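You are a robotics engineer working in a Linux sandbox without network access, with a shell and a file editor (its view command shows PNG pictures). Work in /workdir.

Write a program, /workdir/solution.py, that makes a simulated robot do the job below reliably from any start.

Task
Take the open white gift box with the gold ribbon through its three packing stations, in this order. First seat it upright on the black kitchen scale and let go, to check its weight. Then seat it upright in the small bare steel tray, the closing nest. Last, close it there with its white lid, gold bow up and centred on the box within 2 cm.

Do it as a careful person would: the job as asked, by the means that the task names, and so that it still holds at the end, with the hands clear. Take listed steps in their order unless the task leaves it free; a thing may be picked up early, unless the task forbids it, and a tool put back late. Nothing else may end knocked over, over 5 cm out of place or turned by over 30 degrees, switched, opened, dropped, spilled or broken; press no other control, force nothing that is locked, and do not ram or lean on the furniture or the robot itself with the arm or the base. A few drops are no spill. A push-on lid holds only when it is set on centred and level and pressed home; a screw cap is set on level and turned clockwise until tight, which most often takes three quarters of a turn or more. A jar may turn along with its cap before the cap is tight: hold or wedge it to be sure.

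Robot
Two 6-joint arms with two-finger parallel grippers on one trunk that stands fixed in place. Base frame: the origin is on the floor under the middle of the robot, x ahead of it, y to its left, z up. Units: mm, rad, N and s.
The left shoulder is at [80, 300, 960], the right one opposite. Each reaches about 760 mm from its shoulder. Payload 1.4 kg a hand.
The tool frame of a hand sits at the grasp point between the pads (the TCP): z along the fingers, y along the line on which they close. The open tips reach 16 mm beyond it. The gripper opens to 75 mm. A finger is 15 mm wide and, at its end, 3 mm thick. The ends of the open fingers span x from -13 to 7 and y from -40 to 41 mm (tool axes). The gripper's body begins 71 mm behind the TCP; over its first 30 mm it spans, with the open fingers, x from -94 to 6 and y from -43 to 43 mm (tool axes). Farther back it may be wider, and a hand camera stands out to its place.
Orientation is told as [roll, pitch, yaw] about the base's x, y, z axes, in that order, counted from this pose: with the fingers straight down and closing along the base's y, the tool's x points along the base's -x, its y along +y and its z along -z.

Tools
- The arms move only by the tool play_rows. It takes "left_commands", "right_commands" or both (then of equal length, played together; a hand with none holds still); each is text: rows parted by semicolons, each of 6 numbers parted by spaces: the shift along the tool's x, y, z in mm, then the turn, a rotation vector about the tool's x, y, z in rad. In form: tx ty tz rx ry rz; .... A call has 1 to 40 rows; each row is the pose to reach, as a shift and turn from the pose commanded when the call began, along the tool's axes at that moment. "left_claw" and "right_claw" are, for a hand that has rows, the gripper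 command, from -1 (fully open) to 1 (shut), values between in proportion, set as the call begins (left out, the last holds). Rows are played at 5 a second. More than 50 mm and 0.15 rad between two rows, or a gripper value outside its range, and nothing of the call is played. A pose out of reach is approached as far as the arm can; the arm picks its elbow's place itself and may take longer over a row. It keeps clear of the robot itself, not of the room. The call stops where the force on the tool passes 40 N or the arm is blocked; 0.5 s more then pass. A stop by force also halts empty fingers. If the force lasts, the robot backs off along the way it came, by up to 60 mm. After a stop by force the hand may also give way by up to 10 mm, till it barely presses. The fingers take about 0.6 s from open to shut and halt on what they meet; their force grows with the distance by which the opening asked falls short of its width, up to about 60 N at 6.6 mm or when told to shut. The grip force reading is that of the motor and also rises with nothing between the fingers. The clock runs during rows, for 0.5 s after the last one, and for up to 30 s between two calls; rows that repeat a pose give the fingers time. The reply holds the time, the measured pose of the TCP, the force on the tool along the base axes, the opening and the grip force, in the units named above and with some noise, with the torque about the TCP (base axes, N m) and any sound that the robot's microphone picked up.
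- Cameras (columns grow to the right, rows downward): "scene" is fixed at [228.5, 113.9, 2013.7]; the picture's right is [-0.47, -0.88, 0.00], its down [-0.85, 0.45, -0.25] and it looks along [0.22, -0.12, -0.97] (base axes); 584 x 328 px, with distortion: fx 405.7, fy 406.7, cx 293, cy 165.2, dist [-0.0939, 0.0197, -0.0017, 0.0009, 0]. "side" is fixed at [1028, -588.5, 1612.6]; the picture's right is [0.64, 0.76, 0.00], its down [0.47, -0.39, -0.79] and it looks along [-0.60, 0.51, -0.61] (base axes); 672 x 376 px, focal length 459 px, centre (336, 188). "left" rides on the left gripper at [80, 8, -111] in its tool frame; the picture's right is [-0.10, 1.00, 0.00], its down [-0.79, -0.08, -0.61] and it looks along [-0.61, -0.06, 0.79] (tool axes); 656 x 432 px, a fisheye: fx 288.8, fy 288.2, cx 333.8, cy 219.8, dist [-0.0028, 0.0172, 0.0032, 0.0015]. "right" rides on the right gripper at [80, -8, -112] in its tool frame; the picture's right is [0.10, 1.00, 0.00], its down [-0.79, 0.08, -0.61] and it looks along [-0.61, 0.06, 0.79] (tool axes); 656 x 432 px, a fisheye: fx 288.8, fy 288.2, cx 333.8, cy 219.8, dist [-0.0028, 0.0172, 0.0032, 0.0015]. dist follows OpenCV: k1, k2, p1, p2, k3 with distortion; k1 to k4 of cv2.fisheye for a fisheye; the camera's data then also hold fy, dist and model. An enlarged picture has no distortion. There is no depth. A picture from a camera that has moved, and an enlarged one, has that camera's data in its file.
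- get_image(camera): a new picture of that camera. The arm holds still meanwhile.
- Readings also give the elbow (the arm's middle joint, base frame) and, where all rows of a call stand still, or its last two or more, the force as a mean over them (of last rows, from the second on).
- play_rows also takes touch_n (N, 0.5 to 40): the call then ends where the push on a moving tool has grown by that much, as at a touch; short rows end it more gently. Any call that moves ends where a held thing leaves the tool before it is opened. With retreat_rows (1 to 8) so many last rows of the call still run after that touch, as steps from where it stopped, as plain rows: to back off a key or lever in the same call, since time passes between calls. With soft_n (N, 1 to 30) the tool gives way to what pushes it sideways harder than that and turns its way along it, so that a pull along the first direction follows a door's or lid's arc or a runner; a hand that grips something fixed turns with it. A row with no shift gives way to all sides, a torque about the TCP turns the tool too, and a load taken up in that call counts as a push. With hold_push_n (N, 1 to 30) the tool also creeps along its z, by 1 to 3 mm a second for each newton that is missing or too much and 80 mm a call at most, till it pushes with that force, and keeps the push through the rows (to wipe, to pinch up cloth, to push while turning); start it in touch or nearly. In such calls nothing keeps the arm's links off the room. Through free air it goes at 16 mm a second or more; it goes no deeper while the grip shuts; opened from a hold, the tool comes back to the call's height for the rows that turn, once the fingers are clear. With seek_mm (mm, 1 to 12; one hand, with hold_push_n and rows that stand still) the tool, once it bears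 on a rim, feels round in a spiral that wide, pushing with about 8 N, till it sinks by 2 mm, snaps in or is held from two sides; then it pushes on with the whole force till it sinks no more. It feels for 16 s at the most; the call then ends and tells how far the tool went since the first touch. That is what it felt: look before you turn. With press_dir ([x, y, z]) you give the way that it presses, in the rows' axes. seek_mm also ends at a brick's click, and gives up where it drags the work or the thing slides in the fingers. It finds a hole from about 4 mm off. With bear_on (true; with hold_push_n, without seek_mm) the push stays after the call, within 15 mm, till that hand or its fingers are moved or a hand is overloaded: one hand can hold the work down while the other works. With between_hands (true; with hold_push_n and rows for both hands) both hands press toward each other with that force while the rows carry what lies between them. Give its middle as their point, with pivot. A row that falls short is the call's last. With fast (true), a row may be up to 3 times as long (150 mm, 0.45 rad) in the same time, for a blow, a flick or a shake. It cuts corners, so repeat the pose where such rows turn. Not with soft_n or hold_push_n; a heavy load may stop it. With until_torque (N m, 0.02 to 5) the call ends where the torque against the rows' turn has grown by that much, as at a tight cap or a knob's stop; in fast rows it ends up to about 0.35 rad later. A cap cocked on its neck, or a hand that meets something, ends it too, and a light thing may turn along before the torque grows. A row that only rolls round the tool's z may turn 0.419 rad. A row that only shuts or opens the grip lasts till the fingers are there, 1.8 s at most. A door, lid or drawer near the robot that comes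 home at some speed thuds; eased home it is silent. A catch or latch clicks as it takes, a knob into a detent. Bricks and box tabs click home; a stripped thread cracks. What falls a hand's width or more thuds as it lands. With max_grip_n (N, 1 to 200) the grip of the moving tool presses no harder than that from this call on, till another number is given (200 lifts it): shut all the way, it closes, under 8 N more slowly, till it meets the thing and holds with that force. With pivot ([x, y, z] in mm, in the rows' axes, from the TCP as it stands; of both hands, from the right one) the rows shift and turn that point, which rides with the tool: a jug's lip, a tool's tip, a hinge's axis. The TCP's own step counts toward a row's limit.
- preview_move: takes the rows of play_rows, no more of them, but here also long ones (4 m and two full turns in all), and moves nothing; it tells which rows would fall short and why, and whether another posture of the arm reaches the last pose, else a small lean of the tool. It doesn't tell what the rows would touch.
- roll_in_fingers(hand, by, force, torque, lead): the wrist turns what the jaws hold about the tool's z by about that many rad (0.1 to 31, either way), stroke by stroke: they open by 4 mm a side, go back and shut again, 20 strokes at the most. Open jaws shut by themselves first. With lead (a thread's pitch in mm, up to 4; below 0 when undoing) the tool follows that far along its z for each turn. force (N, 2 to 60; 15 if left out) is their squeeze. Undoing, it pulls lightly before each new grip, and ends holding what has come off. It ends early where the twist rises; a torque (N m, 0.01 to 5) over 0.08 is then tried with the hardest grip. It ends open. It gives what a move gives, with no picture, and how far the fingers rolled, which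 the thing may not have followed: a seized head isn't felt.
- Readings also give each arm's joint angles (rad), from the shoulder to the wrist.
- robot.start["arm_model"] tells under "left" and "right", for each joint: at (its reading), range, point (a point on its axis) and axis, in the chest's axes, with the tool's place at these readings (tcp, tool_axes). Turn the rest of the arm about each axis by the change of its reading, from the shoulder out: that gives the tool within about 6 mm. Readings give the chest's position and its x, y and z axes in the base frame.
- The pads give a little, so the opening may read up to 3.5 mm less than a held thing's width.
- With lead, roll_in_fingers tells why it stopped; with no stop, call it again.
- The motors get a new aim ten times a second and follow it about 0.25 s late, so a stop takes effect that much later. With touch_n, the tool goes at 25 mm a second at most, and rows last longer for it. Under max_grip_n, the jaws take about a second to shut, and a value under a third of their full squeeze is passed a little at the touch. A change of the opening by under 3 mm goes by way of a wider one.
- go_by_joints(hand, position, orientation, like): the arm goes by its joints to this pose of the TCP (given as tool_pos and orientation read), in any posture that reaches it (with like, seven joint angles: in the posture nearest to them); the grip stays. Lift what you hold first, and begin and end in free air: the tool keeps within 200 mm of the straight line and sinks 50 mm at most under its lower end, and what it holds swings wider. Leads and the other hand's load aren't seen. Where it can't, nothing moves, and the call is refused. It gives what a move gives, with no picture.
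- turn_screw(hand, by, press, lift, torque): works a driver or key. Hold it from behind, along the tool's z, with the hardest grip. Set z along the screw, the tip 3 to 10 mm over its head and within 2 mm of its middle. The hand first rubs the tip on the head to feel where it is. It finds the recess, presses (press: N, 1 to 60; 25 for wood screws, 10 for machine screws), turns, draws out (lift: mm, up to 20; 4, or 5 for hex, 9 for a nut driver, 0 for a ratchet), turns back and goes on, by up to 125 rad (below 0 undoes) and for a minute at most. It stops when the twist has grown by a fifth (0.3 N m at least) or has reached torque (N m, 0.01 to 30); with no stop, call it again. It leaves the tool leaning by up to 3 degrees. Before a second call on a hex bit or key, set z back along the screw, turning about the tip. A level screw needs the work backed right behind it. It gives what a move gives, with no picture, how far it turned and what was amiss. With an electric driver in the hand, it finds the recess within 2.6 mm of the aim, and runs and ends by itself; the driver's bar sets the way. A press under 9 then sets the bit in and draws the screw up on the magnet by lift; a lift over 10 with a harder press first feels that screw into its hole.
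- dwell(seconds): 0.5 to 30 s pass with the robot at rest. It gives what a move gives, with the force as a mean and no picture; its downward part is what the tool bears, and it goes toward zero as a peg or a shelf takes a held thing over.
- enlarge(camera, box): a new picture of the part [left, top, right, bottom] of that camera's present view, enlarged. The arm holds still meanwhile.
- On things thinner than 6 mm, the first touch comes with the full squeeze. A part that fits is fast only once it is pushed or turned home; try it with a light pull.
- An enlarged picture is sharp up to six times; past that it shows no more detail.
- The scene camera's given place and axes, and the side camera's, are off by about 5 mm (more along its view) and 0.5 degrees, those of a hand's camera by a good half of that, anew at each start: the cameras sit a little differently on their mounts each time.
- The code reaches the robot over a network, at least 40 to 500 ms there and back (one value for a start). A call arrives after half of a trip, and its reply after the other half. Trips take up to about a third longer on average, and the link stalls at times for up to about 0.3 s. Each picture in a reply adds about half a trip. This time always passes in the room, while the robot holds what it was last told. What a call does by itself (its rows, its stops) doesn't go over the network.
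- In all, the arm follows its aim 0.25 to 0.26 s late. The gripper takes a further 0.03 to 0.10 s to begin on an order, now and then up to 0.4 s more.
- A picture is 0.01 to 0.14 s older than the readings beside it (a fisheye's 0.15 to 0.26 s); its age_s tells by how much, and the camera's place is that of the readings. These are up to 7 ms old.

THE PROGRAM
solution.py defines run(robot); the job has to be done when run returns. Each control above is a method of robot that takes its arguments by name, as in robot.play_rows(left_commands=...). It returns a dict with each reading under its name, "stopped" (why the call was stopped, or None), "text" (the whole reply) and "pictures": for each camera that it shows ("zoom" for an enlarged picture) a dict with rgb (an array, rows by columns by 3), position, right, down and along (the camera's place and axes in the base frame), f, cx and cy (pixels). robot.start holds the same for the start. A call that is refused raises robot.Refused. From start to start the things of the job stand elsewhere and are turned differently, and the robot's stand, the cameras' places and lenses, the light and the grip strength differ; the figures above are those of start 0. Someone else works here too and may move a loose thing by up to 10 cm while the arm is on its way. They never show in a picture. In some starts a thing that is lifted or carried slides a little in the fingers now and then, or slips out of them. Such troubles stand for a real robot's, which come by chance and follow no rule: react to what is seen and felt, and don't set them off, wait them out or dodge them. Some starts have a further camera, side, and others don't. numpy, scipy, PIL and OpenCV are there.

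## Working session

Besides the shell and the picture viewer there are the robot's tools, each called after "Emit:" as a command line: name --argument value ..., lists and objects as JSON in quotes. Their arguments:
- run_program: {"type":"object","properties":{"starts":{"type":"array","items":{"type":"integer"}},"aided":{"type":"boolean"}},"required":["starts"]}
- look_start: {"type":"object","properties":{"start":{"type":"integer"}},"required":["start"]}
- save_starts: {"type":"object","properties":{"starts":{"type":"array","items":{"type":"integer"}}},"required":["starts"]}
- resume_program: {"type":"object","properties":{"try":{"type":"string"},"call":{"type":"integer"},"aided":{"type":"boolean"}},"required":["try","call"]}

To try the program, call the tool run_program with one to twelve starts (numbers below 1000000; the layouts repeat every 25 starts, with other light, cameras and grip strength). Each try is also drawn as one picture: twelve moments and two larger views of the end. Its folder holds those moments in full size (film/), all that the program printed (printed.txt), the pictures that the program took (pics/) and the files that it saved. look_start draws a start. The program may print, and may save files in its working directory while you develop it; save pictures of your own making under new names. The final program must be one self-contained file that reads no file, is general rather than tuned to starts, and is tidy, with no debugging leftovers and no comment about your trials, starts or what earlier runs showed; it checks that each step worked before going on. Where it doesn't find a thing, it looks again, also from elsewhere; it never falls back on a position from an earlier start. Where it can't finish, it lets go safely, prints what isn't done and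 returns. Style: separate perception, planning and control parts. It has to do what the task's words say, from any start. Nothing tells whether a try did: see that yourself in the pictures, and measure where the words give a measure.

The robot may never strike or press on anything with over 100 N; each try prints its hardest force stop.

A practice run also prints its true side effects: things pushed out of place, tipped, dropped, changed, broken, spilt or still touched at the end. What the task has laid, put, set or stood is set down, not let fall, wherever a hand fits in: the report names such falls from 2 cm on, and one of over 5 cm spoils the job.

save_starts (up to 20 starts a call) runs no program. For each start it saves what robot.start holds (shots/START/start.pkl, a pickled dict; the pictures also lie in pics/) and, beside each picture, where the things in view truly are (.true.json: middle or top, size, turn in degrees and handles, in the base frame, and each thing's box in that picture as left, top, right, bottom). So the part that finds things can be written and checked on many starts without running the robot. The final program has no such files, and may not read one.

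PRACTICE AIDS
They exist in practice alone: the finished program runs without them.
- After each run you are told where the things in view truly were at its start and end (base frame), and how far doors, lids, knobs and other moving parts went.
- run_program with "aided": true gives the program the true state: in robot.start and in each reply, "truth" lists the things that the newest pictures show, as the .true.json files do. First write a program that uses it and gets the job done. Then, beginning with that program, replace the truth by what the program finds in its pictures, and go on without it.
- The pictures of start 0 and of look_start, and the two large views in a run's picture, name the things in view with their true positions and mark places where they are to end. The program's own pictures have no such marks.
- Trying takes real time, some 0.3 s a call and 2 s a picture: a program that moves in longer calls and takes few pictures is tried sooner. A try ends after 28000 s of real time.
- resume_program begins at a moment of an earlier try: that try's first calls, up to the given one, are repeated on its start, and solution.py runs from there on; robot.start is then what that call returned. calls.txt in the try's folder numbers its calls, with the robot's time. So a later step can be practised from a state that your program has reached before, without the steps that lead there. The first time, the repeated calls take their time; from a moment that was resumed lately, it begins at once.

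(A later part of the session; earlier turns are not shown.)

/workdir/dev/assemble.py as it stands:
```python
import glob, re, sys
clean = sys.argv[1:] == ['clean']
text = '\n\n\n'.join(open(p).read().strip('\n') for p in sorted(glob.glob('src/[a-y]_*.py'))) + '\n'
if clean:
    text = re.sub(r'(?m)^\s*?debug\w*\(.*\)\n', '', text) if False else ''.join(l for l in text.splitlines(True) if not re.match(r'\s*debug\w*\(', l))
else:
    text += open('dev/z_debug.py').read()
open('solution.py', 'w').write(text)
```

```bash
cd /workdir; ls; ls src dev v | head -100; wc -l src/*.py; cat dev/build.sh
```

```text
__pycache__
dev
pics
runs
shots
solution.py
src
start0
v
dev:
assemble.py
build.sh
kin.py
lags.py
lib.py
meas.py
mont.py
overview.py
probe_base.py
replay.py
show.sh
t1.py
t10.py
t11.py
t12.py
t13.py
t14.py
t15.py
t16.py
t17.py
t18.py
t19.py
t2.py
t20.py
t21.py
t22.py
t23.py
t24.py
t25.py
t26.py
t3.py
t4.py
t5.py
t6.py
t7.py
t8.py
t9.py
weighed.py
x_track.py
z_debug.py
z_exp.py

src:
a_head.py
b_percept.py
c_find.py
d_solids.py
e_world.py
f_plan.py
g_control.py
h_job.py

v:
m.png
ov0.png
ov1.png
ov2.png
ov3.png
p0.jpg
p1.jpg
p2.jpg
p3.jpg
p4.jpg
p5.jpg
p6.jpg
p7.jpg
plan.txt
res_a.pkl
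res_b.pkl
res_base.pkl
res_c.pkl
res_d.pkl
res_e.pkl
rows236.txt
seq_b.pkl
seq_c.pkl
seq_d.pkl
seq_e.pkl
solution_021.py
solution_037.py
src_012
src_015
src_017
src_021
src_035
src_037
t8.txt
tracks.pkl
   86 src/a_head.py
  329 src/b_percept.py
  104 src/c_find.py
   65 src/d_solids.py
  329 src/e_world.py
  287 src/f_plan.py
  192 src/g_control.py
  435 src/h_job.py
 1827 total
#!/bin/bash
cd /workdir; python3 dev/assemble.py $1
python3 -m py_compile solution.py && wc -l solution.py
```

```bash
cd /workdir; cat src/a_head.py src/h_job.py
```

```text
"""Pack a gift box: weigh it on the scale, seat it in the steel tray, close it with its lid.

Parts: geometry, perception (models of the things fitted to picture edges), planning (grasps
and look-outs that the arms reach), control (closed-loop arm moves) and the job itself.
Units are mm, rad and N; a pose is a 4 x 4 matrix in the base frame.
"""
from collections import namedtuple
from contextlib import suppress
from copy import copy
from itertools import product

import cv2
import numpy as np
from scipy.spatial.transform import Rotation

DEG = np.pi / 180
UP = np.array([0.0, 0.0, 1.0])

# The bench and the things on it. A thing's origin is the middle of its foot.
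BENCH_Z = 910.0
BENCH_AREA = ((330.0, 800.0), (-680.0, 680.0))
BOX_HALF, BOX_FOOT_HALF, BOX_HEIGHT, BOX_WALL = 65.2, 64.5, 97.0, 2.6
LID_HALF, LID_SKIRT, LID_CORNER, RIBBON_HALF = 69.5, 27.4, 6.0, 9.0
BOW_TURN, BOW_TOP = 7 * DEG, 52.0
LID_OVERLAP = 26.0
TRAY_HALF, TRAY_RIM, TRAY_FLOOR = (99.7, 69.8), 10.5, 4.0
SCALE_HALF, SCALE_TOP, SCALE_ROUNDING, PAN_AHEAD = (109.8, 84.8), 18.0, 3.0, 18.0


# ================================================================ geometry

def pose(rotation=np.eye(3), position=(0, 0, 0)):
    result = np.eye(4)
    result[:3, :3], result[:3, 3] = rotation, position
    return result


def turn(vector):
    return Rotation.from_rotvec(vector).as_matrix()


def turn_vector(rotation):
    return Rotation.from_matrix(rotation).as_rotvec()


def inverse(frame):
    return pose(frame[:3, :3].T, -frame[:3, :3].T @ frame[:3, 3])


def carry_points(frame, points):
    return np.asarray(points, float) @ frame[:3, :3].T + frame[:3, 3]


def upright(x, y, z, yaw):
    return pose(turn(UP * yaw), (x, y, z))


def shifted(frame, shift):
    return pose(frame[:3, :3], frame[:3, 3] + shift)


def nudged(frame, step):
    """The frame shifted by step[:3] and turned about its own origin by step[3:] (base axes)."""
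    return pose(turn(step[3:]) @ frame[:3, :3], frame[:3, 3] + step[:3])


def difference(goal, frame):
    """The step that nudges frame to goal."""
    return np.r_[goal[:3, 3] - frame[:3, 3], turn_vector(goal[:3, :3] @ frame[:3, :3].T)]


def yaw_of(frame):
    return np.arctan2(frame[1, 0], frame[0, 0])


def tilt_of(frame):
    return np.arccos(np.clip(frame[2, 2], -1, 1))


def wrap(angle, period=2 * np.pi):
    return (angle + period / 2) % period - period / 2


def unit(vectors):
    return vectors / np.maximum(np.linalg.norm(vectors, axis=-1, keepdims=True), 1e-9)



# ================================================================ the job

# ahead: the seat's offset along the base's x; variants: the slides and twists that the thing may
# have on it; clear: the height above the seat at which the thing clears the base's top; aim and fair:
# the misplacement (along and across the base) allowed before lowering and at the end.
Station = namedtuple('Station', 'thing base ahead variants clear aim fair words')
WEIGH = Station('box', 'scale', PAN_AHEAD, [(0, twist) for twist in (0, 15, -15, 30, -30)],
                0.0, (3.5, 3.0), (12, 12), 'weigh the box on the scale')
NEST = Station('box', 'tray', 0.0, [(slide, 0) for slide in (0, 7, -7, 14, -14)],
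               TRAY_RIM - TRAY_FLOOR, (5.0, 1.5), (14, 3.8), 'seat the box in the tray')
CLOSE = Station('lid', 'box', 0.0, [(0, 0)],
                LID_OVERLAP + 2 * LID_HALF * HOOK_LEAN, (1.6, 1.6), (7, 7), 'close the box with its lid')

HELD_OPENING = {'box': (1.2, 6.0), 'lid': (6.0, 40.0)}
GRIP_FORCE, MOST_SLIDE, MOST_SWIVEL = 40, 15.0, 10 * DEG
TRAVEL_GAP, HOVER_GAP = 34.0, 8.0
HOOKS = ((1, 1), (1, 1), (0.6, 0.6), (1, -1), (-1, 1), (0.75, 0.75))
RELAY_TWISTS = (0, 15, -15, 30, -30, 45)
MOST_TROUBLES, CHOOSY_TROUBLES = 14, 4


def straight_seat(world, station):
    return world[station.base].pose @ upright(station.ahead, 0, SUPPORTS[station.thing][station.base], 0)


def seat_of(world, station, like=None):
    """The thing's seated pose on its base: the allowed one nearest to like, or to its own pose."""
    like = world[station.thing].pose if like is None else like
    seats = [seat for variant in station.variants
             for seat in seat_poses(straight_seat(world, station), variant)]
    return min(seats, key=lambda seat: BOX_HALF * abs(wrap(yaw_of(seat) - yaw_of(like)))
               + np.linalg.norm(seat[:2, 3] - like[:2, 3]))


def misplacement(world, station, goal):
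    """How far the corners of the thing's foot lie off the goal, along and across the base."""
    corners = [BOX_HALF * (SIDES[k] + SIDES[k - 1]) for k in range(4)]
    off = carry_points(world[station.thing].pose, corners) - carry_points(goal, corners)
    return np.abs(off @ world[station.base].pose[:3, :2]).max(axis=0)


def is_seated(world, station, most_tilt=LEVEL, leeway=0):
    frame, seat = world[station.thing].pose, seat_of(world, station)
    return np.all(misplacement(world, station, seat) - leeway < station.fair) \
        and frame[2, 3] - seat[2, 3] < 7 and tilt_of(frame) < most_tilt


def plans_between(world, name, start, goal, variants, clear=0.0):
    """Plans to move a thing to a goal, passing over the scale and at least clear above the goal."""
    others = world.solids(but=[name])
    lowest = max(start[2, 3], goal[2, 3] + clear, BENCH_Z + SCALE_TOP) + TRAVEL_GAP
    lift_z = travel_height(name, start, goal, lowest, others)
    return plan_moves(world.arms.values(), name, start, goal, variants, lift_z, others)


def plans_to_seat(world, station, start):
    return plans_between(world, station.thing, start, straight_seat(world, station),
                         station.variants, station.clear)


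def plan_relay(world, station):
    """A plan to stand a thing where it first stood, turned so that it can go on to its seat, or None."""
    name, options = station.thing, []
    for place in [world.homes[name][0] @ turned(twist) for twist in RELAY_TWISTS]:
        there = plans_between(world, name, world[name].pose, place, [(0, 0)])
        onward = plans_to_seat(world, station, place)
        if there and onward and clearance(world.solids(but=[name]), thing_solids(name, place)) > 15:
            options.append((min(there[0].margin, onward[0].margin, 0.25), there[0]))
    return max(options, key=lambda option: option[0])[1] if options else None


class Watcher:
    """An arm whose camera watches a station from the side, out of the way of the busy solids."""

    def __init__(self, world, station, arm, busy):
        self.world, self.station, self.arm = world, station, arm
        seat = straight_seat(world, station)
        self.lookout = plan_lookout(arm.chain, arm.mount, np.r_[seat[:2, 3], BENCH_Z + 65], busy,
                                    world.solids() + thing_solids(station.thing, seat),
                                    world.scene.pose[:3, 3])

    def post(self):
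        self.arm.move(self.lookout, speed=150)
        self.arm.grip(OPEN, 2)
        if not self.world.orient(self.arm):
            self.arm.unlearn()
            raise Trouble(f'the {self.arm.side} hand does not see the things where they were')

    def watch(self, guess, reach_mm, may_be_hidden=False):
        name, base = self.station.thing, self.station.base
        thing_seen, base_seen = self.world.track(name, guess, base, self.arm, reach_mm)
        if not base_seen:
            raise Trouble(f'the {base} is not where it was')
        if not thing_seen and not may_be_hidden:
            raise Trouble(f'the {name} is not where it should be')


class Handling:
    """One arm picks a thing up, by a plan, and stands it down again.

    If choosy, it gives up before the grip where the hand's true pose makes the plan tighter."""

    def __init__(self, world, name, plan, choosy=False):
        self.world, self.name, self.plan, self.choosy = world, name, plan, choosy
        self.holder, self.grasp = plan.arm, plan.grasp
        self.origin = world[name].pose @ plan.skew
        self.reaching = False

    def run(self):
        try:
            self.pick()
            self.stand(self.plan.goal)
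        finally:
            self.let_go()

    def held_pose(self):
        return self.holder.tool @ inverse(self.grasp)

    def way(self, start, end):
        """Tool poses that carry the thing at its travel height from over start to end."""
        start = lifted(start, self.plan.lift_z)
        return [frame @ self.grasp for frame in (start, *between(start, end, 3))]

    def holds(self):
        low, high = HELD_OPENING[self.name]
        return self.holder.claw == SHUT and low < self.holder.opening < high

    def check_grip(self):
        if not self.holds():
            raise Trouble(f'the {self.name} is not in the fingers')

    def check_sight(self, doubt=None):
        if not self.world.sight(self.holder, self.name, doubt) or doubt and self.world.has_moved(self.name):
            self.holder.unlearn()
            raise Trouble(f'the {self.name} is not seen where it was')

    def check_reach(self, start, choosy=False):
        route = key_poses(start, self.plan.goal, self.plan.corner, self.plan.lift_z, self.grasp)
        tighter = tightness_of(self.holder.margins([route])) > self.plan.tightness + 0.1
        if choosy and tighter or not self.holder.can_carry(route, -0.1):
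            raise Trouble(f'with this grip the reach is too short for the {self.name}')

    def pick(self):
        """Close in on the thing in three stages, looking after each, and grip it."""
        world, arm = self.world, self.holder
        far = backed(self.origin @ self.grasp, 110, 25)
        arm.move(arm.chain.raised(far, BENCH_Z + 190), far, speed=130)
        self.check_sight()
        self.origin = world[self.name].pose @ self.plan.skew
        self.check_reach(self.origin, self.choosy)
        goal = self.origin @ self.grasp
        self.reaching = True
        arm.hoist(backed(goal, 55, 10), speed=80)
        self.check_sight((5, 1.5 * DEG))
        arm.hoist(shifted(goal, UP * 2), speed=50)
        self.check_sight((3, 1 * DEG))
        arm.settle(goal)
        debug('at grasp', self)
        self.grasp = inverse(self.origin) @ arm.tool
        arm.grip(SHUT, 7, max_grip_n=GRIP_FORCE)
        debug('gripped', self)
        self.check_grip()

    def stand(self, place):
        """Stand the held thing at a free place, or else as far as it got."""
        arm = self.holder
        with suppress(Trouble):
            arm.rise(self.plan.lift_z - self.held_pose()[2, 3])
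            arm.hoist(*self.way(self.held_pose(), lifted(place, self.plan.lift_z)), speed=70)
        if self.holds():
            foot = self.held_pose()[:3, 3]
            down = shifted(arm.tool, UP * (self.world.floor_under(self.name, foot) - 3 - foot[2]))
            arm.move(down, speed=40)
            arm.settle(down)
            self.world[self.name].expect(self.held_pose())

    def let_go(self):
        arm = self.holder
        if arm.claw == SHUT:
            with suppress(Trouble):
                arm.relax()
            arm.grip(AJAR, 5)
            arm.claw = OPEN
        if self.reaching:
            away = difference(backed(arm.tool, 50, 30), arm.tool)[:3]
            arm.glide([arm.chain.toward(arm.reading, away)], 60)
        arm.rest()


class Transfer(Handling):
    """One thing taken to its seat: one arm carries it while the other watches."""

    def __init__(self, world, station, plan, choosy):
        super().__init__(world, station.thing, plan, choosy)
        self.station, self.corner = station, plan.corner
        other_arm = next(arm for arm in world.arms.values() if arm is not self.holder)
        self.watcher = Watcher(world, station, other_arm, self.swept_solids())
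        self.easing = Easing(self.holder, difference(self.above(station.clear + 1),
                                                     self.above(station.clear))[:3])

    def run(self):
        try:
            self.watcher.post()
            self.pick()
            self.lift()
            self.carry()
            self.set_down()
        except Trouble:
            self.put_back()
            raise
        finally:
            self.let_go()
        self.watcher.watch(self.world[self.name].pose, 8)
        debug('done', self)
        if not is_seated(self.world, self.station):
            raise Trouble(f'the {self.name} does not sit right on the {self.station.base}')

    def above(self, height):
        return over_seat(seat_of(self.world, self.station, self.plan.goal), self.corner, height)

    def height(self):
        return self.world[self.name].pose[2, 3] - self.above(0)[2, 3]

    def entry(self):
        return self.above(self.plan.lift_z - self.above(0)[2, 3])

    def swept_solids(self):
        chain = self.holder.chain
        tools = self.way(self.origin, self.entry()) + [backed(self.origin @ self.grasp, 110, 25)]
        return [solid for tool, angles in zip(tools, chain.solve(tools)[0])
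                for solid in hand_solids(tool) + chain.link_solids(angles)]

    def deviation(self):
        """How far the thing is off its way down: sideways at its corners, and in lean."""
        goal = self.above(self.height())
        lean = tilt_of(inverse(goal) @ self.world[self.name].pose)
        return misplacement(self.world, self.station, goal), lean

    def watch_held(self, reach_mm, may_be_hidden=False):
        """See where the held thing is, and from that how it now sits in the fingers."""
        self.check_grip()
        self.watcher.watch(self.held_pose(), reach_mm, may_be_hidden)
        self.grasp = inverse(self.world[self.name].pose) @ self.holder.tool
        debug('watch', self)

    def lift(self):
        """Lift the thing and see how it hangs. It is partly hidden here, so a great change is doubted."""
        self.holder.rise(self.plan.lift_z - self.origin[2, 3] + 100 * np.sin(tilt_of(self.origin)))
        gripped = self.grasp
        self.watch_held(14, may_be_hidden=True)
        change = difference(self.grasp, gripped)
        if np.linalg.norm(change[:3]) > MOST_SLIDE or np.linalg.norm(change[3:]) > MOST_SWIVEL:
            self.grasp = gripped
            self.world[self.name].expect(self.held_pose())

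    def carry(self):
        """Take the lifted thing to a place high over its seat."""
        if self.station is CLOSE and not is_seated(self.world, NEST, leeway=1.5):
            raise Trouble('the box is no longer seated in the tray')
        self.check_reach(self.held_pose())
        self.holder.hoist(*self.way(self.held_pose(), self.entry()), speed=80)
        self.check_grip()
        self.easing.go(self.holder.steadied(self.above(self.station.clear + TRAVEL_GAP - 10) @ self.grasp))
        self.watch_held(14)

    def align(self):
        """Bring the thing onto its way down, just clear of the base; each try widens the aim a little."""
        for tries in range(10):
            off, lean = self.deviation()
            low = self.height() < self.station.clear + HOVER_GAP + 8
            if low and max(*(off / self.station.aim), lean / (1.2 * DEG)) < 1 + 0.1 * tries:
                return
            gap = HOVER_GAP + 6 * (off.max() > 7 or lean > 3 * DEG)
            self.easing.go(self.above(self.station.clear + gap) @ self.grasp)
            self.watch_held(6)
        raise Trouble(f'the {self.name} cannot be lined up with the {self.station.base}')

    def descend(self, aim):
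        before = self.height()
        heights = np.linspace(before, aim, int(abs(before - aim) / 3) + 2)[1:]
        self.holder.follow([self.above(height) @ self.grasp for height in heights])
        self.watch_held(6)

    def lower(self, slack):
        """Lower the thing past the base's rim, then onto its seat. Tells whether it got there."""
        past_rim = self.station.clear / 3 + 1
        if self.height() > past_rim + 8:
            self.descend(past_rim)
        if self.station is CLOSE and self.height() > past_rim + 6:
            return False
        for _ in range(2):
            self.descend(-5)
            if self.height() < slack:
                return is_seated(self.world, self.station, most_tilt=3 * DEG)
            if self.station is NEST and self.height() < self.station.clear + 3:
                break
        return False

    def set_down(self):
        """Line up and lower; a thing that catches on the rim is lifted and tried a little differently."""
        hover = self.station.clear + HOVER_GAP
        for tries, hook in enumerate(HOOKS):
            self.corner = self.plan.corner * (*hook, 0)
            if min(hook) < 0 and self.holder.margins([[self.above(hover) @ self.grasp]]).min() < 0.03:
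                self.corner = self.plan.corner
            if tries:
                self.holder.rise(hover - self.height())
                self.watch_held(10)
                self.easing.go(self.above(hover + 3) @ self.grasp)
                self.watch_held(8)
            self.align()
            if self.lower(slack=5 + tries):
                return
        raise Trouble(f'the {self.name} does not go down onto the {self.station.base}')

    def put_back(self):
        """Stand a thing that is still in the fingers where it last stood freely."""
        if not self.holds():
            return
        home = self.world.homes[self.name][-1]
        if self.name == 'box' and self.world.base_under('box', home[:3, 3]) == 'scale':
            home = seat_of(self.world, WEIGH, home)
        places = quarter_turns(home)
        margins = self.holder.margins([[lifted(place, self.plan.lift_z) @ self.grasp for place in places]])[0]
        turns = [abs(wrap(yaw_of(place) - yaw_of(self.origin))) for place in places]
        self.stand(places[np.argmax(np.minimum(margins, 0) - 0.05 * np.array(turns))])


class Job:
    def __init__(self, robot):
        self.arms = {side: Arm(robot, side) for side in ('left', 'right')}
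        self.world = World(robot, self.arms)
        self.other_cameras = [name for name in robot.start['pictures'] if name == 'side']
        self.undone, self.troubles = [WEIGH, NEST, CLOSE], 0

    def rest(self):
        for arm in self.arms.values():
            arm.rest()

    def find(self, name):
        """Look for a thing from above, and failing that from the side and with each hand."""
        world = self.world
        if world.look_for(name) or any(world.look_for(name, world.picture(camera))
                                       for camera in self.other_cameras):
            return
        for arm in self.arms.values():
            for tool in arm.chain.search_poses():
                arm.move(tool, speed=150)
                view = world.picture(arm.side)
                arm.rest()
                if world.look_for(name, view):
                    return
        raise Trouble(f'the {name} is not to be seen')

    def survey(self):
        for name in ('scale', 'tray', 'box', 'lid'):
            self.find(name)
        self.world.calibrate()

    def box_is_covered(self):
        return self.world['lid'].pose[2, 3] > BENCH_Z + BOX_HEIGHT / 2

    def look_again(self, station):
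        """Bring the bench up to date for a station; a box under its lid keeps its last place."""
        self.find(station.thing)
        if not (station is CLOSE and self.box_is_covered()):
            self.find(station.base)
        for name in KINDS:
            if name not in (station.thing, station.base):
                self.world.look_for(name)

    def inspect(self, station):
        """Look from the side at a thing that seems to be seated already."""
        for arm, other in (self.arms.values(), reversed(self.arms.values())):
            watcher = Watcher(self.world, station, arm, other.solids)
            if watcher.lookout is not None:
                watcher.post()
                watcher.watch(self.world[station.thing].pose, 10)
                arm.rest()
                return

    def is_done(self, station):
        """Whether the thing is seated; under its lid, the box's own place is known less closely."""
        return is_seated(self.world, station) \
            and (station is not CLOSE or is_seated(self.world, NEST, leeway=5))

    def bring(self, station):
        """Take the thing to its seat; if no arm can, to a place from where one can."""
        world, name = self.world, station.thing
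        plans = plans_to_seat(world, station, world[name].pose)
        for plan in plans:
            transfer = Transfer(world, station, plan, choosy=self.troubles < CHOOSY_TROUBLES)
            if transfer.watcher.lookout is not None:
                transfer.run()
                return
        relay = None if plans else plan_relay(world, station)
        if relay is not None:
            Handling(world, name, relay).run()
        raise Trouble(f'neither arm can take the {name} straight to the {station.base}')

    def advance(self):
        station = self.undone[0]
        self.look_again(station)
        if station is CLOSE and not is_seated(self.world, NEST) and not self.box_is_covered():
            self.undone.insert(0, NEST)
            raise Trouble('the box is no longer seated in the tray')
        if self.is_done(station):
            self.inspect(station)
        if not self.is_done(station):
            self.bring(station)
        self.rest()
        if self.is_done(station):
            self.undone.pop(0)
        else:
            raise Trouble('the closed box does not sit right in the tray')

    def run(self):
        while self.undone and self.troubles < MOST_TROUBLES:
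            try:
                self.rest()
                if not self.world.calibrated:
                    self.survey()
                self.advance()
            except Trouble as trouble:
                self.troubles += 1
                print(f'Trouble: {trouble}.')
                debug_say(trouble)
        if self.undone:
            print('Not done: ' + '; '.join(station.words for station in self.undone) + '.')


def run(robot):
    Job(robot).run()
```

```bash
cd /workdir; cat src/g_control.py src/e_world.py
```

```text
# ================================================================ control

OPEN, AJAR, SHUT = -1.0, -0.3, 1.0
MOST_ROWS, MOST_SHORTFALL, HOPELESS_MARGIN = 40, 35.0, -0.24
RUN_UP, WIND_UP = 26.0, np.array([0.016, 0.0, 0.02, 0.02, 0.035, 0.025])


class Arm:
    """One arm. Its readings are corrected by what the cameras last showed of its true pose."""

    def __init__(self, robot, side):
        self.robot, self.side = robot, side
        self.chain = Chain(robot.start, side)
        self.shift, self.twist = np.zeros(3), np.eye(3)
        self.claw = OPEN
        self.read(robot.start)
        self.command = self.reading
        self.mount = inverse(self.reading) @ camera_pose(robot.start['pictures'][side])

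    def read(self, reply):
        angles = Rotation.from_euler('xyz', reply[f'{self.side}_orientation'])
        self.reading = pose(angles.as_matrix() @ FINGERS_DOWN, reply[f'{self.side}_tool_pos'])
        self.angles = np.array(reply[f'{self.side}_joint angles'])[JOINTS]
        self.opening = reply[f'{self.side}_width']
        self.solids = self.find_solids()

    def corrected(self, reading):
        return pose(reading[:3, :3] @ self.twist, reading[:3, 3] + self.shift)

    def as_read(self, tool):
        return pose(tool[:3, :3] @ self.twist.T, tool[:3, 3] - self.shift)

    @property
    def tool(self):
        return self.corrected(self.reading)

    def learn(self, tool):
        """Take tool as the true pose that goes with the present reading."""
        self.shift = tool[:3, 3] - self.reading[:3, 3]
        self.twist = self.reading[:3, :3].T @ tool[:3, :3]
        self.solids = self.find_solids()

    def unlearn(self):
        """Drop a correction that may stem from a thing out of its place."""
        self.learn(self.reading)

    def find_solids(self):
        return hand_solids(self.tool) + finger_solids(self.tool, self.opening) \
            + [s._replace(frame=shifted(s.frame, self.shift))
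               for s in self.chain.link_solids(self.angles)]

    def margins(self, routes):
        """The margin of reach of each pose in several equally long lists of tool poses."""
        commands = [self.as_read(tool) for route in routes for tool in route]
        return self.chain.solve(commands)[1].reshape(len(routes), -1)

    def can_carry(self, route, least_margin):
        """Whether the arm reaches the key poses of a transfer, those on the way if need be drawn in."""
        passing = self.chain.within_reach([self.as_read(tool) for tool in route[EXACT_POSES:]])[1]
        return min(passing, self.margins([route[:EXACT_POSES]]).min()) > least_margin

    def steadied(self, tool):
        return self.corrected(self.chain.higher(self.as_read(tool), 0))

    def play(self, commands, **options):
        """Command the poses, one row each. Tells whether the arm could reach them all."""
        commands, margin = self.chain.within_reach(commands)
        if margin < HOPELESS_MARGIN:
            raise Trouble(f'the {self.side} arm would not reach its goal')
        commands = self.chain.slowed(self.command, commands)
        for first in range(0, len(commands), MOST_ROWS):
            batch = commands[first:first + MOST_ROWS]
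            steps = [inverse(self.command) @ command for command in batch]
            rows = ';'.join(' '.join(f'{v:.4f}' for v in (*step[:3, 3], *turn_vector(step[:3, :3])))
                            for step in steps)
            try:
                reply = self.robot.play_rows(**{f'{self.side}_commands': rows,
                                                f'{self.side}_claw': self.claw}, **options)
            except self.robot.Refused as refusal:
                raise Trouble(f'a move of the {self.side} arm was refused: {refusal}') from None
            self.read(reply)
            short = 'out of reach' in reply['text']
            self.command = self.reading if short or reply['stopped'] else batch[-1]
            debug_play(self)
            if reply['stopped']:
                raise Trouble(f'the {self.side} arm was stopped: {reply["stopped"]}')
            if short:
                if np.linalg.norm(difference(commands[-1], self.reading)[:3]) > MOST_SHORTFALL:
                    raise Trouble(f'the {self.side} arm cannot reach its goal')
                return False
        return True

    def glide(self, commands, speed):
        """Command straight lines through the poses, at speed (mm/s) with soft starts and stops."""
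        rows, start = [], self.command
        for end in commands:
            step = difference(end, start)
            length = max(np.linalg.norm(step[:3]), 260 * np.linalg.norm(step[3:]))
            count = int(np.ceil(length * 5 / speed + 0.01))
            share = np.linspace(0, 1, count + 1)[1:]
            rows += [nudged(start, step * s) for s in share - 0.04 * np.sin(2 * np.pi * share)]
            start = end
        return self.play(rows)

    def move(self, *tools, speed=90):
        self.glide([self.as_read(tool) for tool in tools], speed)

    def follow(self, tools):
        """Pass through the tool poses, one row each, keeping whatever lag the joints have."""
        lag = difference(self.command, self.reading)
        self.play([nudged(self.as_read(tool), lag) for tool in tools])

    def rise(self, distance):
        """Go up until the reading has risen by the distance."""
        goal_z = self.reading[2, 3] + distance
        for _ in range(3):
            left = goal_z - self.reading[2, 3]
            if left > 4:
                self.glide([self.chain.higher(self.command, left + 6)], 60)

    def hoist(self, *tools, speed):
        """Move, aiming higher by as much as the arm hangs below its command now."""
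        sag = max(self.command[2, 3] - self.reading[2, 3], 0)
        self.glide([self.chain.higher(self.as_read(tool), sag) for tool in tools], speed)

    def settle(self, tool):
        """Work against the joints' friction until the reading is close to the tool pose."""
        goal = self.as_read(tool)
        for _ in range(6):
            step = difference(goal, self.reading)
            command = nudged(self.command, step)
            close = np.abs(step[:3]).max() < 1.5 and np.linalg.norm(step[3:]) < 1 * DEG
            if close or np.linalg.norm(difference(command, goal)[:3]) > 24:
                break
            self.glide([command], 40)

    def relax(self):
        """Stop pressing: command the pose that the arm has."""
        self.glide([self.reading], 30)

    def grip(self, claw, rows, **options):
        self.claw = claw
        self.play([self.command] * rows, **options)

    def rest(self):
        """Rise clear of the things, then draw in; by the joints if the straight way fails."""
        goal = self.chain.rest_pose()
        if np.linalg.norm(difference(goal, self.reading)[:3]) < 20:
            return
        try:
            if self.reading[2, 3] < goal[2, 3] - 10:
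                self.glide([self.chain.raised(self.reading, goal[2, 3])], 120)
            self.glide([goal], 150)
        except Trouble:
            if self.reading[2, 3] < BENCH_Z + 110:
                raise
            self.swing(goal)

    def swing(self, goal):
        orientation = Rotation.from_matrix(goal[:3, :3] @ FINGERS_DOWN).as_euler('xyz')
        try:
            self.read(self.robot.go_by_joints(hand=self.side, position=goal[:3, 3].tolist(),
                                              orientation=orientation.tolist()))
        except self.robot.Refused as refusal:
            raise Trouble(f'the {self.side} arm cannot draw in: {refusal}') from None
        self.command = self.reading


class Easing:
    """Moves of an arm down a line onto much the same pose, each from the same side in every joint.

    Friction then leaves much the same lag each time, so the mean lag so far is allowed for."""

    def __init__(self, arm, line):
        self.arm, self.line, self.sides, self.lags = arm, line, None, []

    def go(self, tool):
        arm, chain = self.arm, self.arm.chain
        lag = np.mean(self.lags[-4:], axis=0) if self.lags else np.r_[-UP * 8, 0, 0, 0]
        command = nudged(arm.as_read(tool), -lag)
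        high = chain.toward(command, self.line * RUN_UP, STEADY_ELBOW)
        low_angles, high_angles = chain.solve([command, high])[0]
        travel = high_angles - low_angles
        if self.sides is None:
            self.sides = np.where(travel > 0.002, 1, -1)
        extra = self.sides * np.maximum(WIND_UP - np.abs(travel), 0)
        plain, wound = chain.forward(np.array([high_angles, high_angles + extra]))[0]
        if arm.glide([wound @ inverse(plain) @ high, command], 45):
            self.lags.append(difference(arm.reading, arm.command))
        else:
            arm.glide([command], 45)


# ================================================================ perception: the bench

class Trouble(Exception):
    """A step did not work out."""


# What each portable thing may stand on, and how far its foot then is above that one's foot.
SUPPORTS = {
    'box': {'scale': SCALE_TOP, 'tray': TRAY_FLOOR},
    'lid': {'box': BOX_HEIGHT - LID_OVERLAP, 'scale': SCALE_TOP, 'tray': TRAY_FLOOR},
}
LEVEL = 1.8 * DEG
ARM_DOUBT = (15.0, 4 * DEG)

# How much of a thing's outline a close-up confirms at the pose found, and that close-up.
Finding = namedtuple('Finding', 'share frame view')


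def flat(shift, turning):
    """The doubt of a thing that stands level."""
    return (shift, shift, 0), (0, 0, turning)


def leanings(name, frame, angles=(4 * DEG, 11 * DEG)):
    """Guesses for a thing that is not level: one side propped up, or all of it."""
    top = frame @ pose(position=UP * KINDS[name].height)
    yield shifted(frame, UP * {'box': TRAY_RIM - TRAY_FLOOR, 'lid': LID_OVERLAP}[name])
    for angle in angles:
        for axis in SIDES:
            yield top @ pose(turn(axis * angle), UP * BOX_HALF * angle) \
                @ pose(position=-UP * KINDS[name].height)


class World:
    """Where the things are, in the frame that the scene camera gives to the bench."""

    def __init__(self, robot, arms):
        self.robot, self.arms = robot, arms
        self.scene = Body(camera_pose(robot.start['pictures']['scene']))
        self.things, self.close_ups = {}, {}
        self.homes = {name: [] for name in KINDS}  # the places where each thing has stood freely
        self.calibrated = False

    def __getitem__(self, name):
        return self.things[name]

    def solids(self, but=()):
        return [solid for name, thing in self.things.items() if name not in but
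                for solid in thing_solids(name, thing.pose)]

    def hidden(self, view, thing, points):
        """Which of a thing's points lie behind another thing, the bow or an arm."""
        eye = view.camera.pose[:3, 3]
        own = [name for name, kind in KINDS.items() if kind.edges is thing.edges]
        things = self.solids(but=own + ['scale'])
        if own == ['lid']:
            things += thing_solids('lid', thing.pose)[1:]
        arms = [solid for arm in self.arms.values() for solid in arm.solids]
        return behind(things, eye, points, 1.5) | behind(arms, eye, points, 5)

    def fit(self, pairs, reach_mm):
        return fit(pairs, reach_mm, self.hidden)

    # ---- pictures

    def camera(self, name):
        """The named camera, where it is believed to be now."""
        if name in self.arms:
            return Body(self.arms[name].tool @ self.arms[name].mount)
        return self.scene if name == 'scene' else Body(camera_pose(self.robot.start['pictures'][name]))

    def picture(self, name):
        return View(self.robot.get_image(camera=name)['pictures'][name], self.camera(name))

    def enlarged(self, name, solids, border):
        """A sharp picture of the place that the solids take up, or None if it is out of view."""
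        lens = View(self.robot.start['pictures'][name], self.camera(name))
        corners = np.stack(np.meshgrid(*[(0, 1)] * 3), axis=-1).reshape(-1, 3)
        pixels = lens.project(np.vstack([
            carry_points(s.frame, s.low - border + corners * (s.high - s.low + 2 * border))
            for s in solids]))
        pixels = np.clip(pixels[pixels[:, 0] > -1e3], 0, lens.size)
        if len(pixels) == 0 or np.ptp(pixels, axis=0).min() < 15:
            return None
        box = [round(float(v), 1) for v in (*pixels.min(axis=0), *pixels.max(axis=0))]
        try:
            return View(self.robot.enlarge(camera=name, box=box)['pictures']['zoom'], lens.camera)
        except self.robot.Refused:
            return None

    # ---- things at rest

    def base_under(self, name, position):
        """What the thing would stand on there; None for the bench."""
        for base in SUPPORTS.get(name, {}):
            if base in self.things:
                local = carry_points(inverse(self[base].pose), position)
                if np.all(np.abs(local[:2]) < KINDS[base].half):
                    return base
        return None

    def floor_under(self, name, position):
        base = self.base_under(name, position)
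        return BENCH_Z if base is None else self[base].pose[2, 3] + SUPPORTS[name][base]

    def stood(self, name, frame):
        """The pose set level on what lies under it."""
        return upright(*frame[:2, 3], self.floor_under(name, frame[:3, 3]), yaw_of(frame))

    def place(self, view, name, guess, reach_mm, lean):
        """Fit a thing near guess, level or free to lean. Gives its share of outline and its pose."""
        height_doubt = 5 * lean if self.calibrated else 15
        thing = Body(guess, (reach_mm, reach_mm, height_doubt), np.array([8 * lean, 8 * lean, 5]) * DEG,
                     KINDS[name].edges)
        self.fit([(view, thing)], reach_mm)
        thing.expect(settle_symmetry(view, name, thing.pose), thing.doubt[:3], thing.doubt[3:])
        return self.fit([(view, thing)], 2)[0] * has_its_look(view, name, thing.pose), thing.pose

    def examine(self, name, guess, reach_mm):
        """Look closely from above for a thing at rest near guess."""
        level = self.stood(name, guess)
        view = self.enlarged('scene', thing_solids(name, level), max(reach_mm, 20))
        if view is None:
            return Finding(0, guess, None)
        share, frame = self.place(view, name, level, reach_mm, lean=False)
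        if share < 0.9:
            farther = self.place(view, name, level, 2.5 * reach_mm, lean=False)
            if farther[0] > share + 0.05:
                share, frame = farther
        if share < 0.85 and name in SUPPORTS and self.calibrated:
            leaning = max((self.place(view, name, option, 10, lean=True)
                           for option in leanings(name, frame if share > 0.4 else level)),
                          key=lambda outcome: outcome[0])
            if leaning[0] > max(share + 0.1, 0.7):
                share, frame = leaning
        return Finding(share, frame, view)

    def guesses(self, name, overview):
        """Where a thing may be, and within what reach: its last place, then its like in the overview."""
        if overview is None:
            if name in self.things:
                yield self[name].pose, 10
            overview = self.picture('scene')
        floors = [BENCH_Z] + [self[base].pose[2, 3] + rise for base, rise in
                              SUPPORTS.get(name, {}).items() if base in self.things and rise > 10]
        options = [(score, guess) for floor in floors for score, guess in candidates(overview, name, floor)
                   if score > 0.1 and abs(self.floor_under(name, guess[:3, 3]) - floor) < 20]
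        for _, guess in sorted(options, key=lambda option: -option[0])[:4]:
            yield guess, 12 if overview.camera is self.scene else 28

    def look_for(self, name, overview=None):
        """Bring a thing's pose up to date, from above or from an overview. Tells whether it was seen."""
        best = Finding(0.6, None, None)
        for guess, reach_mm in self.guesses(name, overview):
            finding = self.examine(name, guess, reach_mm)
            if finding.share > best.share + 0.05 * (best.view is not None):
                best = finding
            if best.share > 0.8:
                break
        if best.view is None:
            return False
        self.things[name], self.close_ups[name] = Body(best.frame, edges=KINDS[name].edges), best.view
        if tilt_of(best.frame) < LEVEL and self.base_under(name, best.frame[:3, 3]) in (None, 'scale'):
            self.homes[name].append(self.stood(name, best.frame))
        return True

    def has_moved(self, name):
        """Whether the view from above, as far as the arms leave it free, shows a thing to be gone."""
        view = self.enlarged('scene', thing_solids(name, self[name].pose), 20)
        matches = [] if view is None else match_thing(view, self[name], 2, self.hidden)
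        hits = [hit for match in matches for hit in confirmed(match)]
        debug_moved(name, hits)
        return len(hits) > 25 and np.mean(hits) < 0.55

    def calibrate(self):
        """Work out from the things' known sizes how the scene camera stands to the bench."""
        self.scene.expect(self.scene.pose, (3, 3, 12), 0.5 * DEG)
        for name, thing in self.things.items():
            thing.expect(self.stood(name, thing.pose), *flat(30, 3 * DEG))
        self.fit([(self.close_ups[name], thing) for name, thing in self.things.items()], 10)
        for body in (self.scene, *self.things.values()):
            body.fix()
        self.calibrated = True

    # ---- hand cameras

    def locate_camera(self, pairs, shift, turning, judge, looseness=0):
        """Fit the first pair's camera, and its thing if loose, trying several turns of the camera.

        Gives the best fit's shares of outline, as judge rates them, and its camera's and thing's poses."""
        view, thing = pairs[0]
        camera, camera_guess, thing_guess = view.camera, view.camera.pose, thing.pose
        best, best_merit = (0, camera_guess, thing_guess), 0
        for pitch, yaw in [(0, 0)] + [(a, b) for a in (-1, 0, 1) for b in (-1, 0, 1) if a or b]:
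            camera.expect(camera_guess, shift, turning)
            camera.pose = camera_guess @ pose(turn(np.array([pitch, yaw, 0]) * 1.25 * turning))
            thing.expect(thing_guess, looseness, looseness * DEG)
            shares = self.fit(pairs, min(2.5 * shift, 25))
            likely = np.all(np.abs(difference(camera.pose, camera_guess)) < 2.6 * camera.doubt)
            if likely and judge(shares) + sum(shares) > best_merit:
                best, best_merit = (judge(shares), camera.pose, thing.pose), judge(shares) + sum(shares)
                debug_shares(shares, looseness)
            if best[0] > 0.78:
                break
        camera.expect(camera_guess)
        thing.expect(thing_guess)
        return best

    def orient(self, arm):
        """Learn the arm's true pose from its view of all the things. Tells whether it could."""
        view = self.picture(arm.side)
        share, camera, _ = self.locate_camera([(view, thing) for thing in self.things.values()],
                                              *ARM_DOUBT, lambda shares: np.mean(sorted(shares)[-2:]))
        if share > 0.55:
            arm.learn(camera @ inverse(arm.mount))
        return share > 0.55

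    def sight(self, arm, name, doubt=None):
        """Learn the arm's true pose from its view of a thing at rest. Tells whether that was in place.

        With no doubt given, the other things serve as landmarks, and the thing may turn out to lean."""
        view, thing = self.picture(arm.side), self[name]
        pairs = [(view, thing)] + [(view, t) for t in self.things.values() if not doubt and t is not thing]
        share, camera, _ = self.locate_camera(pairs, *(doubt or ARM_DOUBT), lambda shares: shares[0])
        leans = tilt_of(thing.pose) > LEVEL
        if not doubt and (leans or share < 0.72):
            loose_share, loose_camera, frame = self.locate_camera(
                pairs + [(self.close_ups[name], thing)], *ARM_DOUBT,
                lambda shares: shares[0] * (shares[-1] > 0.6), looseness=8)
            if loose_share > max(share + 0.12 * (not leans), 0.6):
                share, camera = loose_share, loose_camera
                thing.expect(frame)
        seen = share > (0.5 if doubt else 0.6)
        if seen:
            arm.learn(camera @ inverse(arm.mount))
        return seen

    # ---- things on the move

    def follow(self, view, support, rider):
        """Follow a support that may have slid a little, and take the thing that stands on it along."""
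        before = support.pose
        support.expect(before, *flat(5, 2 * DEG))
        share = self.fit([(view, support)], 7)[0]
        support.expect(support.pose if share > 0.6 else before)
        rider.expect(support.pose @ inverse(before) @ rider.pose)

    def track(self, name, guess, base, watcher, reach_mm):
        """Fit a thing, free in all axes, and the base it is meant for, from above and from the side.

        Tells for each of the two whether it is there. A box shows little of itself under its lid,
        so a lid that sinks no deeper than its seat vouches for it. Scale and tray show mirrored
        edges from the side, so it takes the view from above to give them a new place."""
        thing, under = self[name], self[base]
        thing.expect(guess)
        solids = thing_solids(name, guess) + thing_solids(base, under.pose)
        views = [self.enlarged(camera, solids, reach_mm / 2) for camera in ('scene', watcher.side)]
        if None in views:
            return False, False
        at_rest, support = [under], self.base_under(base, under.pose[:3, 3])
        if support:
            self.follow(views[0], self[support], under)
            at_rest.append(self[support])
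        under_guess = under.pose
        best = Tracker(self, name, views, at_rest, reach_mm).best()
        debug_shares(best.shares, 0)
        height = best.thing[2, 3] - under_guess[2, 3] - SUPPORTS[name][base]
        covered = base == 'box' and height < LID_OVERLAP
        thing_seen = best.shares[0] > 0.3 and best.shares[1] > 0.5
        base_seen = max(best.shares[2:]) > (0.35 if covered else 0.58)
        base_placed = base_seen if base == 'box' else best.shares[2] > 0.58
        thing.expect(best.thing if thing_seen else guess)
        under.expect(best.base if base_placed else under_guess)
        if thing_seen and base_placed:
            watcher.learn(best.camera @ inverse(watcher.mount))
        return thing_seen, base_seen or (thing_seen and covered and height > -2.5)


# shares: of the thing from above and from the side, then of the base; the rest are fitted poses.
Outcome = namedtuple('Outcome', 'merit shares thing base camera')


class Tracker:
    """Competing fits of a moving thing and its base to a view from above and one from the side."""

    def __init__(self, world, name, views, at_rest, reach_mm):
        self.world, self.name, self.reach_mm = world, name, reach_mm
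        self.thing, self.base, self.camera = world[name], at_rest[0], views[1].camera
        self.guess, self.base_guess, self.camera_guess = self.thing.pose, self.base.pose, self.camera.pose
        self.pairs = [(view, body) for body in (self.thing, self.base) for view in views]
        self.unclaimed = [(view.without(at_rest, 3.5), self.thing) for view in views]
        self.outcomes = []

    def attempt(self, start, reach_mm, side_first=False, base_doubt=0.7):
        """Close in from start without the edges of the things at rest, then settle on all edges."""
        doubt = max(reach_mm, self.reach_mm)
        self.thing.expect(start, doubt, min(doubt, 14) * 0.6 * DEG)
        self.base.expect(self.base_guess, *flat(base_doubt, base_doubt * 0.5 * DEG))
        self.camera.expect(self.camera_guess, 0.5, 0.1 * DEG)
        self.world.fit(self.unclaimed[side_first:] + self.pairs[2:], reach_mm)
        shares = self.world.fit(self.pairs, 2)
        surprise = np.linalg.norm(self.thing.pose[:3, 3] - self.guess[:3, 3]) / (self.reach_mm / 2)
        merit = evidence(self.pairs, self.world.hidden) - 3 * np.log1p(surprise ** 2) - 0.5 * base_doubt
        self.outcomes.append(Outcome(merit, shares, self.thing.pose, self.base.pose, self.camera.pose))

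    def leader(self):
        return max(self.outcomes, key=lambda outcome: outcome.merit)

    def convinces(self, above, aside):
        shares = self.leader().shares
        return shares[0] > above and shares[1] > aside and max(shares[2:]) > 0.7

    def best(self):
        """Try the likely starts, and the unlikely ones only while no fit convinces."""
        guess, reach = self.guess, self.reach_mm
        farther = unit((guess[:3, 3] - self.camera_guess[:3, 3]) * (1, 1, 0)) * reach
        for start in ((guess, reach), (guess, reach, True), (shifted(guess, farther), reach),
                      (guess, 30), (guess, 25, False, 10)):
            self.attempt(*start)
            if self.convinces(0.75, 0.85):
                return self.leader()
        self.attempt(self.leader().thing, 8)
        for start in (shifted(guess, -12 * UP), *leanings(self.name, guess, (12 * DEG,))):
            if min(self.leader().shares[0] + 0.25, self.leader().shares[1]) > 0.72:
                break
            self.attempt(start, 14)
        return self.leader()
```

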